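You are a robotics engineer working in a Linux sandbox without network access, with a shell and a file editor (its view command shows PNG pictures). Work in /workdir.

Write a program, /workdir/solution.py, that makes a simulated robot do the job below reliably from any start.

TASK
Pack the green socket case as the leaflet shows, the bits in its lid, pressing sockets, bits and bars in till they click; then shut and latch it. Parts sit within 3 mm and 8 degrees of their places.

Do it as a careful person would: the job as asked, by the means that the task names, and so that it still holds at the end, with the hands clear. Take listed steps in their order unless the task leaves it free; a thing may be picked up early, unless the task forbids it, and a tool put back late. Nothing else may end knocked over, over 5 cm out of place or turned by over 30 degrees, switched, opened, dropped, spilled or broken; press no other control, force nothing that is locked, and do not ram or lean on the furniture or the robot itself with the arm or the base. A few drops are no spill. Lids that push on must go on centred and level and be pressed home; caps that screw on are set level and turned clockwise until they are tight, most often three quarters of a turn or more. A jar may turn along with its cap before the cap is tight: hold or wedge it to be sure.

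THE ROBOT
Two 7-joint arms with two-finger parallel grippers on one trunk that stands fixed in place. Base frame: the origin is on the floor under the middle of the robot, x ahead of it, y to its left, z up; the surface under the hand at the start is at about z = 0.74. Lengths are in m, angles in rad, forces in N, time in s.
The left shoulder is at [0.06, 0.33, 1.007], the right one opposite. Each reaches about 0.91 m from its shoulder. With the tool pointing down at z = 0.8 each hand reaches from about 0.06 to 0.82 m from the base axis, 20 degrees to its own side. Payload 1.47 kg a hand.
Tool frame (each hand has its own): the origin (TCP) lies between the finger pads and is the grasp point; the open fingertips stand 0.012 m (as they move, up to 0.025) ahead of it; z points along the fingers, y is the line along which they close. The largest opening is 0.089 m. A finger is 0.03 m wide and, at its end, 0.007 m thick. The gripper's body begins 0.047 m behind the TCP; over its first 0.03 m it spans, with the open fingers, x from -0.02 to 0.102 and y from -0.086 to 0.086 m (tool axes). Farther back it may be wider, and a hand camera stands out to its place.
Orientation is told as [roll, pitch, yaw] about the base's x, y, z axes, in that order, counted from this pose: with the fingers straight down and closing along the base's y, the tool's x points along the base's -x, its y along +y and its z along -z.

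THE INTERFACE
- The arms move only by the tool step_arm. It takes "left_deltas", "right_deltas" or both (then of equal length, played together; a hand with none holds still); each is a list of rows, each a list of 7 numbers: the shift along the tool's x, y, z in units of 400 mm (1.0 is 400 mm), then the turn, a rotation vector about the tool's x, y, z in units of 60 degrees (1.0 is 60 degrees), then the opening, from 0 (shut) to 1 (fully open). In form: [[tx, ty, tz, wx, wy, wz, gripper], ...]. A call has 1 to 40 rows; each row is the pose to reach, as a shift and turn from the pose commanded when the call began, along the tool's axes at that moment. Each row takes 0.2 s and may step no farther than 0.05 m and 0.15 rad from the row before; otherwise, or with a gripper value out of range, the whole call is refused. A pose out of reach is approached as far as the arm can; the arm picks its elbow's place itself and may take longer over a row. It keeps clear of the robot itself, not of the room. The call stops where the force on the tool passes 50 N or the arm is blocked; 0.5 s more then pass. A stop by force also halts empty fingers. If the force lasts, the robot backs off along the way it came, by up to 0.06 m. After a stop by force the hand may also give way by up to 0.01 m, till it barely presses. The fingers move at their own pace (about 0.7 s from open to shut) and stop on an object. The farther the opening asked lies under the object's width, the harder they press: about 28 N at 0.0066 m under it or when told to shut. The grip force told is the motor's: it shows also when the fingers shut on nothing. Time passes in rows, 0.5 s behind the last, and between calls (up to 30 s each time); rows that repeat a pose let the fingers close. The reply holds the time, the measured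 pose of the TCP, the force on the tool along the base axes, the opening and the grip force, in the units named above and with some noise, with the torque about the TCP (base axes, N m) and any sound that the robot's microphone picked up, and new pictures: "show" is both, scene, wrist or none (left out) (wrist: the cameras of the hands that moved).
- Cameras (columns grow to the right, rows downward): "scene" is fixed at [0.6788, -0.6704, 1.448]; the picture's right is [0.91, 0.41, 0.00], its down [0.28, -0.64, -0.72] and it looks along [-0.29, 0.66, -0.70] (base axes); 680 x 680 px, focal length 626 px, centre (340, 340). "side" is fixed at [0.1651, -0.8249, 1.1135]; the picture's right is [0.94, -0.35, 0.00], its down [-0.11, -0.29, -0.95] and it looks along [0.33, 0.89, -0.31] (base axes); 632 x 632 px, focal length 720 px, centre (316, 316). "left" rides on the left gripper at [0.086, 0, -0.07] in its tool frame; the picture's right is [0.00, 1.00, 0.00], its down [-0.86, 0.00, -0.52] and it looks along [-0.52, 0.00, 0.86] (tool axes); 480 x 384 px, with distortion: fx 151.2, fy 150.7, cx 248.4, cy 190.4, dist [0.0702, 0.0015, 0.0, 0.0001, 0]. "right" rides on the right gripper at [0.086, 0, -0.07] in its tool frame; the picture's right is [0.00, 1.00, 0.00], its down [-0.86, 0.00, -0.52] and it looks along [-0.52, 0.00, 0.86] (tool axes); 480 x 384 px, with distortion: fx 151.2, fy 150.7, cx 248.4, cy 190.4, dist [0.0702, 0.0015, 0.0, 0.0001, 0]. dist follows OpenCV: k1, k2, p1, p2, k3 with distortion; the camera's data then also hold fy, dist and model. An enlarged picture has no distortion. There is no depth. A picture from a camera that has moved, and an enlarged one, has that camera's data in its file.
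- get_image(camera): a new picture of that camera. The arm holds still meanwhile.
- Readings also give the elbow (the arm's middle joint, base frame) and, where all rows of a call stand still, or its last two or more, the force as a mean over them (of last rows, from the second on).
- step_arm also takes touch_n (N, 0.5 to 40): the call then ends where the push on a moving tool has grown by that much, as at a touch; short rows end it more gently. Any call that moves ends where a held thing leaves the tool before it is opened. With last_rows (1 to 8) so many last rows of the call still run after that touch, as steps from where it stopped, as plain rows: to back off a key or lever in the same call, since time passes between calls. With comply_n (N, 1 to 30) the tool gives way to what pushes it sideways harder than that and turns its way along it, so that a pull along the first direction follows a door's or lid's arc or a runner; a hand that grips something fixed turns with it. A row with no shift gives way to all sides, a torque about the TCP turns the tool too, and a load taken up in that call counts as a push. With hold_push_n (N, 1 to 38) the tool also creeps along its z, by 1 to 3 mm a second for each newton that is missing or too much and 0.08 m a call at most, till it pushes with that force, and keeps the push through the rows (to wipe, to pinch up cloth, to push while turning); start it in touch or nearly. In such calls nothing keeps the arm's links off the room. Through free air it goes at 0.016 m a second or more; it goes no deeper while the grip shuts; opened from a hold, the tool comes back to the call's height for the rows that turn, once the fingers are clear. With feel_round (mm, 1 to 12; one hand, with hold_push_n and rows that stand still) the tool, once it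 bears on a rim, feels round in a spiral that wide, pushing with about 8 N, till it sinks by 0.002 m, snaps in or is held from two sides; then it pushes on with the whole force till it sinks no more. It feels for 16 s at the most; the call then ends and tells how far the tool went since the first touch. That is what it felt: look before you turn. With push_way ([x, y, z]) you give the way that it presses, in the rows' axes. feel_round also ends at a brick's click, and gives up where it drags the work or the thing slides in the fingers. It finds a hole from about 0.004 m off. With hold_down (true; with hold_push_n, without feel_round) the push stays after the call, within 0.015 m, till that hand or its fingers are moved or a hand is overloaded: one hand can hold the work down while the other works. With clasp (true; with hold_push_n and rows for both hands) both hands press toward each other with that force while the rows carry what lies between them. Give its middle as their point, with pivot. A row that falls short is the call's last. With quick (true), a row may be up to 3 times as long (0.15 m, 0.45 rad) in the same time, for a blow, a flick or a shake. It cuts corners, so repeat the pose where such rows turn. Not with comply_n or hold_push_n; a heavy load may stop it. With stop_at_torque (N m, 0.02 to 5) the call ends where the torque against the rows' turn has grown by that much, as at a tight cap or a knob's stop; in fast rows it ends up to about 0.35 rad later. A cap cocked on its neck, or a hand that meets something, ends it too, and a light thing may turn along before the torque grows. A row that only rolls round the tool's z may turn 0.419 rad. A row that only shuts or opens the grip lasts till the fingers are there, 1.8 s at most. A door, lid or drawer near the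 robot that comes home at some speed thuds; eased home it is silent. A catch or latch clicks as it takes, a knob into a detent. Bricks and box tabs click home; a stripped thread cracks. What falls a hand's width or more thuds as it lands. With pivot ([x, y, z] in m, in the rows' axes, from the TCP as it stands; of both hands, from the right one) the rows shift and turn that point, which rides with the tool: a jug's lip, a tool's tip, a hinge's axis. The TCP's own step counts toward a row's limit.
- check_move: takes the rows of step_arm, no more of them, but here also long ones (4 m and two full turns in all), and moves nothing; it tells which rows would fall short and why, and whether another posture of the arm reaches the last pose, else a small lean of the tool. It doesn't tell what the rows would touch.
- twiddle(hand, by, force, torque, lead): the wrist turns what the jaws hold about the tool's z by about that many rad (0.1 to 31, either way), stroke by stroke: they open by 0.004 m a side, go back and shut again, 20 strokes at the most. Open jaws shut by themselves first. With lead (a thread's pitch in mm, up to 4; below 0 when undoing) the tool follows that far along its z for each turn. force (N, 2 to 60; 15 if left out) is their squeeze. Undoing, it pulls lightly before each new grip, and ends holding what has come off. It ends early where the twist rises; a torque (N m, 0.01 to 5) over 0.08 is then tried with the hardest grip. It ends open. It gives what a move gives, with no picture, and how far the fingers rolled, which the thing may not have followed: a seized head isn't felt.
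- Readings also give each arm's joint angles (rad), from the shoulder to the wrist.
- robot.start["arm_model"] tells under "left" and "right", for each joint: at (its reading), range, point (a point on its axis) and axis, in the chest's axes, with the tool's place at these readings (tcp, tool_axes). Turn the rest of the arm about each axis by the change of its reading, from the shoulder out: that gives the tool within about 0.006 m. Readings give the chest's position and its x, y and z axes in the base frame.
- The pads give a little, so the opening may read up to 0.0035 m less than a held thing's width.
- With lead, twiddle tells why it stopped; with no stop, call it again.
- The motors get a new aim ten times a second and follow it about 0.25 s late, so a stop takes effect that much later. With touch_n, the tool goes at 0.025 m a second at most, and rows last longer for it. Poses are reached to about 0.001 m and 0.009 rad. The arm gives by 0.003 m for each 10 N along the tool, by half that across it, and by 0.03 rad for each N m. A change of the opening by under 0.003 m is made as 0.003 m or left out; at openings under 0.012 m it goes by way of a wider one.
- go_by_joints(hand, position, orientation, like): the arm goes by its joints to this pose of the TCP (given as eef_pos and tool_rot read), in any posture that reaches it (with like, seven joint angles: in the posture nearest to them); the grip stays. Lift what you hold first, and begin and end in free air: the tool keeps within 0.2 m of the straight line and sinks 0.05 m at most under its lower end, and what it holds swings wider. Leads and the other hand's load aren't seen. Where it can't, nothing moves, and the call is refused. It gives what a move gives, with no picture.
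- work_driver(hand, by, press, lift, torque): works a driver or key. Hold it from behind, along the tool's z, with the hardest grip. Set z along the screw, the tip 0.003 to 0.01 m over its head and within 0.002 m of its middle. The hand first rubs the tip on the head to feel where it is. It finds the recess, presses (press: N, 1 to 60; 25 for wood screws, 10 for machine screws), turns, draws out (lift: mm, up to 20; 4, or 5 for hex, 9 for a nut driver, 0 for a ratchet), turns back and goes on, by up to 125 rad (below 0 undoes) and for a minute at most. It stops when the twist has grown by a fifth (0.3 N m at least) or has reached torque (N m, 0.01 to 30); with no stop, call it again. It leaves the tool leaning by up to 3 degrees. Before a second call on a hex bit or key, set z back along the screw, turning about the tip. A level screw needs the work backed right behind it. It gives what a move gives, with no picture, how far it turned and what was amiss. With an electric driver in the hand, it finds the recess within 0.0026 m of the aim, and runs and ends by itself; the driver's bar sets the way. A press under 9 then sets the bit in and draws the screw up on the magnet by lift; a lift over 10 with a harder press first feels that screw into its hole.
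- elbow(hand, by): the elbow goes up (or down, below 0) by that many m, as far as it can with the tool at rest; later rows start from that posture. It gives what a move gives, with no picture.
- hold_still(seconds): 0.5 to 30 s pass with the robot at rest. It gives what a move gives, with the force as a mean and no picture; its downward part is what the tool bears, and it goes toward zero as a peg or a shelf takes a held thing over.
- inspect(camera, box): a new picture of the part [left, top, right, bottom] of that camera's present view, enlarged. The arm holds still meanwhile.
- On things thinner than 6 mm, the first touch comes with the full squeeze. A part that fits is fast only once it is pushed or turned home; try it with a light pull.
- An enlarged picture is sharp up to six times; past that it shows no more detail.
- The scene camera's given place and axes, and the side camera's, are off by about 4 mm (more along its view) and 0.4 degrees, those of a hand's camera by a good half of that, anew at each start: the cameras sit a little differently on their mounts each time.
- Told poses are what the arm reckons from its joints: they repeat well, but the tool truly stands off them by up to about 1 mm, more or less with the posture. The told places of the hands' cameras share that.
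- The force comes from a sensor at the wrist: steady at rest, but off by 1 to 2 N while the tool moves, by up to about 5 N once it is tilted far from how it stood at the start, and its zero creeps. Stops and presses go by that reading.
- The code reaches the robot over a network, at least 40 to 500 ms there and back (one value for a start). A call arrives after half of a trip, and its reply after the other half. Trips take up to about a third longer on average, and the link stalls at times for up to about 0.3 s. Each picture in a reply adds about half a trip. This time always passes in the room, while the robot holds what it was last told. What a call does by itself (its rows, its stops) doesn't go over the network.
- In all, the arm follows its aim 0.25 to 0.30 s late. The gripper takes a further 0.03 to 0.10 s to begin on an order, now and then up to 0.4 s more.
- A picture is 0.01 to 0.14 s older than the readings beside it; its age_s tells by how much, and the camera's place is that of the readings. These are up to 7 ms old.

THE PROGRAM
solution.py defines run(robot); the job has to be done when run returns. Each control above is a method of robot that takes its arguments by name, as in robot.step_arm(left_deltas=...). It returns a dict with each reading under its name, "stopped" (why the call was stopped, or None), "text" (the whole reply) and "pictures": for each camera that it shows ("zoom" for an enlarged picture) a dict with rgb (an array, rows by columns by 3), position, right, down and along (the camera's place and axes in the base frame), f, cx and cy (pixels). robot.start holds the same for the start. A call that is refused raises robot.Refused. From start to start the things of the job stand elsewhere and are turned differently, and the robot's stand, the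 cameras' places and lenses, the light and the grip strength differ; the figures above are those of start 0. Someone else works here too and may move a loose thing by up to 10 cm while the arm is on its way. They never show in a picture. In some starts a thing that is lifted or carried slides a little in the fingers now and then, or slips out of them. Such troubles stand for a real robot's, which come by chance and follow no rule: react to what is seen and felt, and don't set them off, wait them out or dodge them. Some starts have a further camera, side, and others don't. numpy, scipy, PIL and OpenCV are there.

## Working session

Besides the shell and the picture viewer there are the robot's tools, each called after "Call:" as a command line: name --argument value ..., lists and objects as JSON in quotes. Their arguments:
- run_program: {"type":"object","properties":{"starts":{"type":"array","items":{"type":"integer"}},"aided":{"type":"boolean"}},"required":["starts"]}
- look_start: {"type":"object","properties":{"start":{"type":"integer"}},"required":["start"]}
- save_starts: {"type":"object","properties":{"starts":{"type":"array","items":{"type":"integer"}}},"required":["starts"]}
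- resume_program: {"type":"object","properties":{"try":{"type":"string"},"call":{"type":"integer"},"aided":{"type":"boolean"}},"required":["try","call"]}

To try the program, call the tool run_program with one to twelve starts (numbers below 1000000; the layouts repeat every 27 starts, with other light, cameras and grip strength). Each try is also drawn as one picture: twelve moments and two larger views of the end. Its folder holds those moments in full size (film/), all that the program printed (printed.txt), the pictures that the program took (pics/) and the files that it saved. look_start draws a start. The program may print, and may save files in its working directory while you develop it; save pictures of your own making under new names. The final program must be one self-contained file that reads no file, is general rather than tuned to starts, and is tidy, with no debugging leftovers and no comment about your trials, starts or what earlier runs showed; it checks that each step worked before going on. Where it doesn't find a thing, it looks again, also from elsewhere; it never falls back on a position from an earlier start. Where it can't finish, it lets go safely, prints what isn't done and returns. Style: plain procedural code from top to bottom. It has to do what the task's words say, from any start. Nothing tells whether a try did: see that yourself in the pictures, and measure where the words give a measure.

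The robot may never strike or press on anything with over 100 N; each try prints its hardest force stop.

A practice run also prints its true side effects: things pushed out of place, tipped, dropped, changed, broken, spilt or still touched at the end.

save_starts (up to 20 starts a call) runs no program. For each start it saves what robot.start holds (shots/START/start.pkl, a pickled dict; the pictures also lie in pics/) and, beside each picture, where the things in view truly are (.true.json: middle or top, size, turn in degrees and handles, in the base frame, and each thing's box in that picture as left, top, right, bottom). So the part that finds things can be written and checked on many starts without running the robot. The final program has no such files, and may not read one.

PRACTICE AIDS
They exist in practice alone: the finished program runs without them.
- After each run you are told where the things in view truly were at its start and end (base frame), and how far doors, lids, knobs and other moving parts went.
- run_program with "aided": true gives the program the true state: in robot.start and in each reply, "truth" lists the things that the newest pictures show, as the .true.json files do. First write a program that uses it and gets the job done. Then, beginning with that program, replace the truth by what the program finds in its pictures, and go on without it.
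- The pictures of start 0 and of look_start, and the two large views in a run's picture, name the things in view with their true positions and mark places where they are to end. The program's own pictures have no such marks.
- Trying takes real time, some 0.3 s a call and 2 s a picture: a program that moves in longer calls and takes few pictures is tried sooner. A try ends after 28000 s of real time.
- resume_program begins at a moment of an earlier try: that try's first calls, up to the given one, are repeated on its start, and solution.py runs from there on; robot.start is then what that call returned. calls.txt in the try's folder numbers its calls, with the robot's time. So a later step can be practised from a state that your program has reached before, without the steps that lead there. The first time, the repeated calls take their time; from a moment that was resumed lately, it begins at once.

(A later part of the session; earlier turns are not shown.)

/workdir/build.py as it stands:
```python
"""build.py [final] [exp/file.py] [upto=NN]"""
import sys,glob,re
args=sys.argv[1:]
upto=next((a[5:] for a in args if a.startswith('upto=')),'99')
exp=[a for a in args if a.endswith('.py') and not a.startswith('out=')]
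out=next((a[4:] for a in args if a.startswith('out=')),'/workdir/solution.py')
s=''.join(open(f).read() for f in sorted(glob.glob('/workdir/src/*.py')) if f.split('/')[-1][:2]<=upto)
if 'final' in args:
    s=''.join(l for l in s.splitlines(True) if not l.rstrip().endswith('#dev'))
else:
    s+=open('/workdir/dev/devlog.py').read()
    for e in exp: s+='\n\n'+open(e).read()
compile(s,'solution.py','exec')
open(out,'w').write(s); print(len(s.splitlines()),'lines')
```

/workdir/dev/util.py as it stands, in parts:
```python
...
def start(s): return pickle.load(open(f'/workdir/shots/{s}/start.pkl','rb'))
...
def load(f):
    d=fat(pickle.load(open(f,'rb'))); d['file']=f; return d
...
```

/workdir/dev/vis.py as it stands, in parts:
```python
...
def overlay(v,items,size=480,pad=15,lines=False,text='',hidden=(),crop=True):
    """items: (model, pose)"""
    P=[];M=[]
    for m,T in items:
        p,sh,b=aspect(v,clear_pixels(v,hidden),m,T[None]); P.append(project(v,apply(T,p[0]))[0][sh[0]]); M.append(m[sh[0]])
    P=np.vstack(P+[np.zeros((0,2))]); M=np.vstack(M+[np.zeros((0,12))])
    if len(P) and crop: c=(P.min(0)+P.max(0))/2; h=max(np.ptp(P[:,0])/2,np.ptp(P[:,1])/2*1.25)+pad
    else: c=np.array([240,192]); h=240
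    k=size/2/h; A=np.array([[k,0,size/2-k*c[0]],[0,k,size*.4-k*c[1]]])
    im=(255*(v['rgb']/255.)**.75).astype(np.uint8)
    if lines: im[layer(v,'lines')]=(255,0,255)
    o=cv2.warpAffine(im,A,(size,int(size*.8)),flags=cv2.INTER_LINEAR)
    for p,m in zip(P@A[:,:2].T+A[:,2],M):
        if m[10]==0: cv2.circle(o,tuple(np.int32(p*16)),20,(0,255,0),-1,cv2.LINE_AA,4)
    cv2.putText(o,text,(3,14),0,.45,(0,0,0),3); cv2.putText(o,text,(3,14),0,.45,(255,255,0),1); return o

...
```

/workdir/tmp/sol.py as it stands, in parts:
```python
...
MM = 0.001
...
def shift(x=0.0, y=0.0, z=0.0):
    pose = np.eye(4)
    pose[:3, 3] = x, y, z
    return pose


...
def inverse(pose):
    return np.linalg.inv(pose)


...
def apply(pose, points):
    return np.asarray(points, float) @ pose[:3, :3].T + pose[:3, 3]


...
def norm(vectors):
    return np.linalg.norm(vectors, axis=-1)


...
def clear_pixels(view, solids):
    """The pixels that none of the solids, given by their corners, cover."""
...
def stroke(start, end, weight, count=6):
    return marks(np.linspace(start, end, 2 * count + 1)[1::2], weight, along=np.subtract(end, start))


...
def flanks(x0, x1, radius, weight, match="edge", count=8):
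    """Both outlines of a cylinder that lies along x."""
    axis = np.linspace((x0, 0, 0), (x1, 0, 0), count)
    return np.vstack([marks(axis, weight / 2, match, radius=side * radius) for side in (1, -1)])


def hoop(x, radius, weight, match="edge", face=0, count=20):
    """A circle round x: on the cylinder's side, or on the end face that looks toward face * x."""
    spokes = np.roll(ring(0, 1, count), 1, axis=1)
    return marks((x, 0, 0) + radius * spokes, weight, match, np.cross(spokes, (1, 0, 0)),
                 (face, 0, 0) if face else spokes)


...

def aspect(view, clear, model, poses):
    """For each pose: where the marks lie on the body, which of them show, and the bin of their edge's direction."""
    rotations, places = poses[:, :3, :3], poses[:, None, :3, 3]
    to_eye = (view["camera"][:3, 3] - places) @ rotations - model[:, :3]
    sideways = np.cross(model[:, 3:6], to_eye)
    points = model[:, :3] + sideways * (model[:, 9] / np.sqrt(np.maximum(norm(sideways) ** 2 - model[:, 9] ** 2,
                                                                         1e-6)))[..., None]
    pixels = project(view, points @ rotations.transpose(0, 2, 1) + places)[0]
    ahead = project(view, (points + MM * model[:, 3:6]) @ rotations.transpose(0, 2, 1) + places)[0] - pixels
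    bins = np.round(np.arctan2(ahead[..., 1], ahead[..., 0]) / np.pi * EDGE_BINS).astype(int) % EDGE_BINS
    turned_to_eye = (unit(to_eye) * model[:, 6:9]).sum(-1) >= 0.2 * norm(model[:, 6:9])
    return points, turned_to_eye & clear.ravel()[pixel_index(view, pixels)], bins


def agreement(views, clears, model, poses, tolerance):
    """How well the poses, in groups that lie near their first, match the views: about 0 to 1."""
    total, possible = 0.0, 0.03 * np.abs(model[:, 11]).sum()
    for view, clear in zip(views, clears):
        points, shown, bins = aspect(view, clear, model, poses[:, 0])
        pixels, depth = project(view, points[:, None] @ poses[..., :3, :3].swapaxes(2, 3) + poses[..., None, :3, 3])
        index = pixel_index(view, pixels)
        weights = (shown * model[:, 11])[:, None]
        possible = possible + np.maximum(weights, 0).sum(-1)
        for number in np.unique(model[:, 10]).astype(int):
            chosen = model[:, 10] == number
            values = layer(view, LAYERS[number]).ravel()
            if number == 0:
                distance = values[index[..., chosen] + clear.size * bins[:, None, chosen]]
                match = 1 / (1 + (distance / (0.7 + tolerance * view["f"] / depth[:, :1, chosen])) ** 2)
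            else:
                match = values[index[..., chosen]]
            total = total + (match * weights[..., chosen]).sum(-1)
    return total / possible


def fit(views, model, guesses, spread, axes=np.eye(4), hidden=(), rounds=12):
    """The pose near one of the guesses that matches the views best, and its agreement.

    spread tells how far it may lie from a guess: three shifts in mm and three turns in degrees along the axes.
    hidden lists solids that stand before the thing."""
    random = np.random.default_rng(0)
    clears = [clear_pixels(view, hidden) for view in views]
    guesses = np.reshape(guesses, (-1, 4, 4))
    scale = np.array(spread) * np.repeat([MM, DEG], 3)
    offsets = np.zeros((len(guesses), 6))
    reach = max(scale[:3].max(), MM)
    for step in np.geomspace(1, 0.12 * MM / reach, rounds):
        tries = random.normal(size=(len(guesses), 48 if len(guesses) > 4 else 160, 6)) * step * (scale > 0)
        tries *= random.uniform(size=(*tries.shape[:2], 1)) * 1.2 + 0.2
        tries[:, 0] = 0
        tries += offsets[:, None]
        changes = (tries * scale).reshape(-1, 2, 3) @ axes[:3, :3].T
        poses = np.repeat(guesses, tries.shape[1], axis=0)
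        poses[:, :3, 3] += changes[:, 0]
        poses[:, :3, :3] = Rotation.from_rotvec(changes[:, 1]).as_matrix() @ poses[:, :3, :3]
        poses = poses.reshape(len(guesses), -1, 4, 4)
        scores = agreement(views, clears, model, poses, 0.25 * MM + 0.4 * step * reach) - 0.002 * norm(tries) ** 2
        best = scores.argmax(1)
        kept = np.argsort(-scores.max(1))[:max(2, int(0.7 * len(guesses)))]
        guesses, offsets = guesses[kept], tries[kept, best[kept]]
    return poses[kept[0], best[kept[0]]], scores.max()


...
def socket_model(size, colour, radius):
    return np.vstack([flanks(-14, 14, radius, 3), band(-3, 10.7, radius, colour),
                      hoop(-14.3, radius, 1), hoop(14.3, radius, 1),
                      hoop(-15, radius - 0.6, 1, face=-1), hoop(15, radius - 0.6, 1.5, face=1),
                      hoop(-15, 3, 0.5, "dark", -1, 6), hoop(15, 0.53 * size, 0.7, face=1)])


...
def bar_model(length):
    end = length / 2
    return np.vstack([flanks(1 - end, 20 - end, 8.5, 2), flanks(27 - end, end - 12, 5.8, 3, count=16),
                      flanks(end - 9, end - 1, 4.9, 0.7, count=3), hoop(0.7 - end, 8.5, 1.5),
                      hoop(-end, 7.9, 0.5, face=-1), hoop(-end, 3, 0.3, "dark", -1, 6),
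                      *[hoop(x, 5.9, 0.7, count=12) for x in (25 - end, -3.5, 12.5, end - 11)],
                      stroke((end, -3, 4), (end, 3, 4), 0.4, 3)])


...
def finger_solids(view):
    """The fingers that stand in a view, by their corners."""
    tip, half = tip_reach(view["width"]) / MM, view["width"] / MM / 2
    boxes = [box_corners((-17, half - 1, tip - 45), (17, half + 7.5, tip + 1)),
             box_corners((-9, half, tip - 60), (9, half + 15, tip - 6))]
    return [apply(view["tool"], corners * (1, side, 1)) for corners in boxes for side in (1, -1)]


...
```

View /workdir/tmp/c1.png

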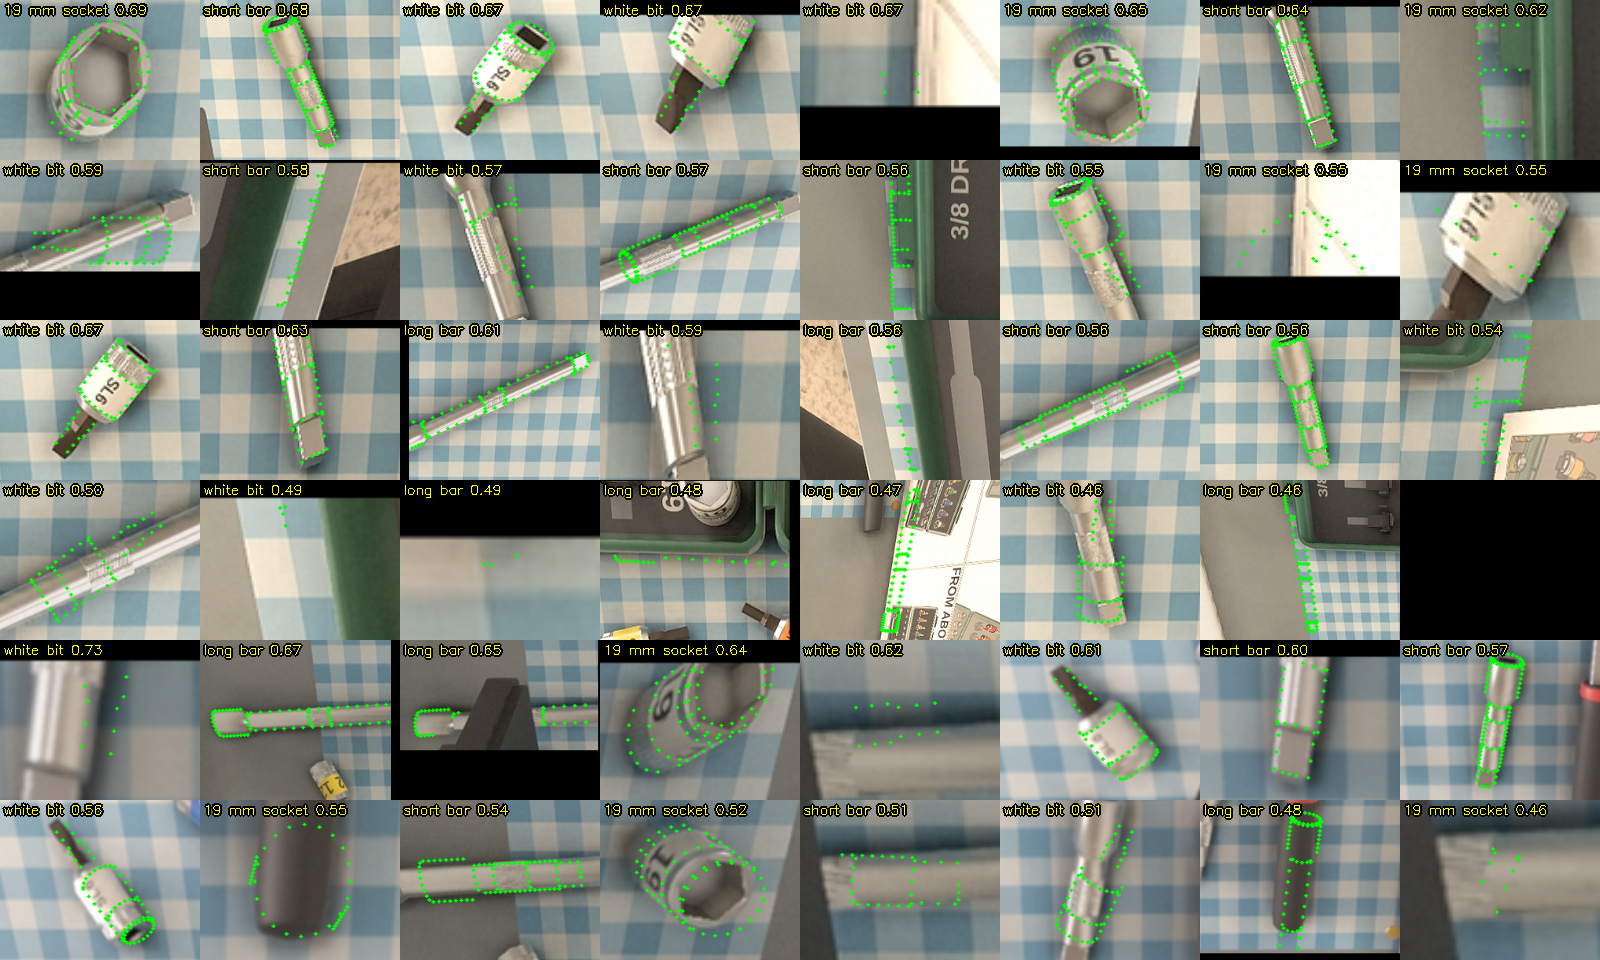

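```bash
cd /workdir; python3 - <<'E'
import re
def sub(f,a,b,n=1):
    s=open(f).read(); assert a in s,(f,a); open(f,'w').write(s.replace(a,b) if n==0 else s.replace(a,b,n))
open('dev/ed.py','w').write('''import re,glob
def F(k): return glob.glob('/workdir/src/%s*'%k)[0]
def sub(k,a,b,n=1):
    f=F(k); s=open(f).read(); assert a in s,(f,a); open(f,'w').write(s.replace(a,b) if n==0 else s.replace(a,b,n))
def put(k,name,text):
    """replace the top-level def name by text"""
    f=F(k); s=open(f).read(); m=re.search(r'^def %s\\(.*?(?=\\n\\n\\n|\\n?\\Z)'%name,s,re.S|re.M); assert m,(f,name)
    t=s[:m.start()]+text.strip('\\n')+s[m.end():]
    if not text.strip(): t=s[:m.start()].rstrip('\\n')+s[m.end():]
    open(f,'w').write(t)
''')
import sys; sys.path.insert(0,'dev')
from ed import *
sub('35','''def aspect(view, clear, model, poses):
    """For each pose: where the marks lie on the body, which of them show, and the bin of their edge's direction."""''','''def aspect(view, clear, model, poses):
    """For each pose: where the marks lie on the body, which face the camera, which show, and their edges' bins."""''')
sub('35','return points, turned_to_eye & clear','return points, turned_to_eye, turned_to_eye & clear')
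sub('35','def agreement(views, clears, model, poses, tolerance):','def agreement(views, clears, model, poses, tolerance, share):')
sub('35','points, shown, bins = aspect','points, facing, shown, bins = aspect')
sub('35','return total / possible','return total / np.maximum(possible, share * (facing @ np.maximum(model[:, 11], 0))[:, None])')
sub('35','hidden=(), rounds=12):','hidden=(), rounds=12, share=0.0):')
sub('35','hidden lists solids that stand before the thing."""','hidden lists solids that stand before the thing; share is how much of it has to show for a full score."""')
sub('35','''        scores = agreement(views, clears, model, poses, 0.25 * MM + 0.4 * step * reach) - 0.002 * norm(tries) ** 2
''','''        scores = agreement(views, clears, model, poses, 0.25 * MM + 0.4 * step * reach, share)
        scores -= 0.002 * norm(tries) ** 2
''')
sub('40','''hoop(-15, 3, 0.5, "dark", -1, 6), hoop(15, 0.53 * size, 0.7, face=1)])''','''hoop(-15, 3, 0.5, "dark", -1, 6), hoop(-15, 5.2, 0.7, face=-1),
                      hoop(15, 0.53 * size, 0.7, face=1)])''')
sub('40','''stroke((end, -3, 4), (end, 3, 4), 0.4, 3)])''','''stroke((end, -3, 4), (end, 3, 4), 0.4, 3), flanks(-end, end, 1.5, -2, "dark"),
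                      flanks(end + 5, end + 16, 5.8, -1.5, count=4), flanks(-end - 16, -end - 5, 5.8, -1.5, count=4)])''')
s=open('dev/vis.py').read().replace('p,sh,b=aspect','p,_,sh,b=aspect'); open('dev/vis.py','w').write(s)
E
cat > tmp/c5.py <<'E'
import sys; sys.path.insert(0,'/workdir/dev')
from vis import *
# where do the rim's edges lie?
D=[load(f) for f in sorted(glob.glob('/workdir/runs/016_start[035]/*_case.pkl'))[::2]]
D=[d for d in D if d['score']>.72]
sides={'front':((-75,-110),(-75,110),(-1,0)),'far':((231,-40),(231,-27),(1,0)),'left':((-55,136),(55,136),(0,1)),'right':((-55,-136),(55,-136),(0,-1)),'lleft':((101,136),(211,136),(0,1)),'lright':((101,-136),(211,-136),(0,-1)),'far2':((231,-110),(231,110),(1,0))}
offs=np.arange(-12,3.1,.5); A={}
for d in D:
    v=d['view']; v['layers']={}; c=clear_pixels(v,finger_solids(v)); eye=apply(inverse(d['pose']),v['camera'][:3,3])*1000
    for k,(a,b,n) in sides.items():
        for z in (27,5):
            m=stroke((*a,z),(*b,z),1,12)
            if aspect(v,c,m,d['pose'][None])[2].sum()<5: continue
            ins=(np.array(a)-eye[:2])@n
            if abs(ins)<15: continue
            P=np.array([d['pose']@shift(n[0]*o*MM,n[1]*o*MM) for o in offs])[:,None]
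            A.setdefault((k,z,ins>0),[]).append(agreement([v],[c],m,P,.1*MM,0).ravel())
    v['layers']={}
print(' '*26,*['%3d'%o if o==int(o) else '   ' for o in offs])
for k in sorted(A): print('%-22s %3d'%(str((k[0],k[1],int(k[2]))),len(A[k])),*['%3d'%(100*x) for x in np.mean(A[k],0)])
E
timeout 400 python3 tmp/c5.py
```

```text
                           -12     -11     -10      -9      -8      -7      -6      -5      -4      -3      -2      -1       0       1       2       3
('far', 5, 1)            4  14  30  40  59  60  51  27  24  23  17  24  22  15  14  19  41  41  57  48  36  18  19  25  36  49  29  21  20  22  20  10
('far2', 5, 1)           5  11  20  41  62  61  35  20  12  12  10   9   7   8   9  11  17  20  27  22  14  10   7   9  12  14  10   9   8   9   7  10
('front', 5, 1)          6   9  14  23  35  55  62  31  17  10   8   6   6   7   4   5   5   7   8   7  11  10   9  10   9   9  12   9   7   7   7   7
('front', 27, 1)         6   8   7   8   8   7   7   5   6   5   3   4   5   5   6  13  20  29  23  16  30  65  68  35  27  11   5   3   2   2   2   2
('left', 5, 1)           9  19  25  31  44  58  41  24  15  12  12  11  11  13  10   5   3   4   4   3   3   3   5   6   7   6   8   9  11  12  13  10
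('left', 27, 1)          6   9  12  14  10   6   6   7   7   7   6   5   9  10  15  25  26  26  31  27  31  38  49  28  11   6   4   3   4   5   3   4
('lleft', 5, 1)         14  10  14  20  38  70  55  26  15   8   6   6   6   7   7   7  11  20  21  17  17  21  19  21  20  20  22  27  29  23  23  17
('lleft', 27, 1)        11  12  14  16  15  17  19  20  24  29  31  23  19  22  26  28  32  49  45  30  34  43  51  50  37  16   8   8   9   8   6   5
('lright', 5, 0)         1  10   4   4   6  24  22  43  93  27   8   4   3   1   1   1   2   4   8  20  44  27  63  78  27  42  15   3   2   1   1   0
('lright', 5, 1)         9   5  10  18  42  72  46  21  10   6   5   4   6   7   8   8  12  19  21  16  20  21  18  18  18  20  18   9   7   6   8   9
('lright', 27, 1)        9   6   4   4   4   4   5   6  11  16  25  17  18  25  31  46  59  38  15   9  16  33  51  66  32  13   9   9   9   7   7   4
('right', 5, 0)          4   2   4   5  12  36  76  28  41  58  32  33  19  21  34  30  15   7   6  13  18  15  41  68  33  61  34  31  16   7   4   5
('right', 5, 1)          4   3   6  11  19  41  53  35  17  14  11  12  11  16  16  10  12   8   9  15  24  23  17  12   7   5   3   2   2   1   1   1
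('right', 27, 0)         5   1   2   8   9   9  13   5   4   2   1   2   3   6  20  63  28  45  60  35  26  23  30  21  10   5  10  17  19  33  59  33
('right', 27, 1)         4   6   6  10   8   9   9   9   8   5   5   6  10  21  41  71  51  22  12  12  16  44  73  55  25  17  10   6   8  10  11  16
```

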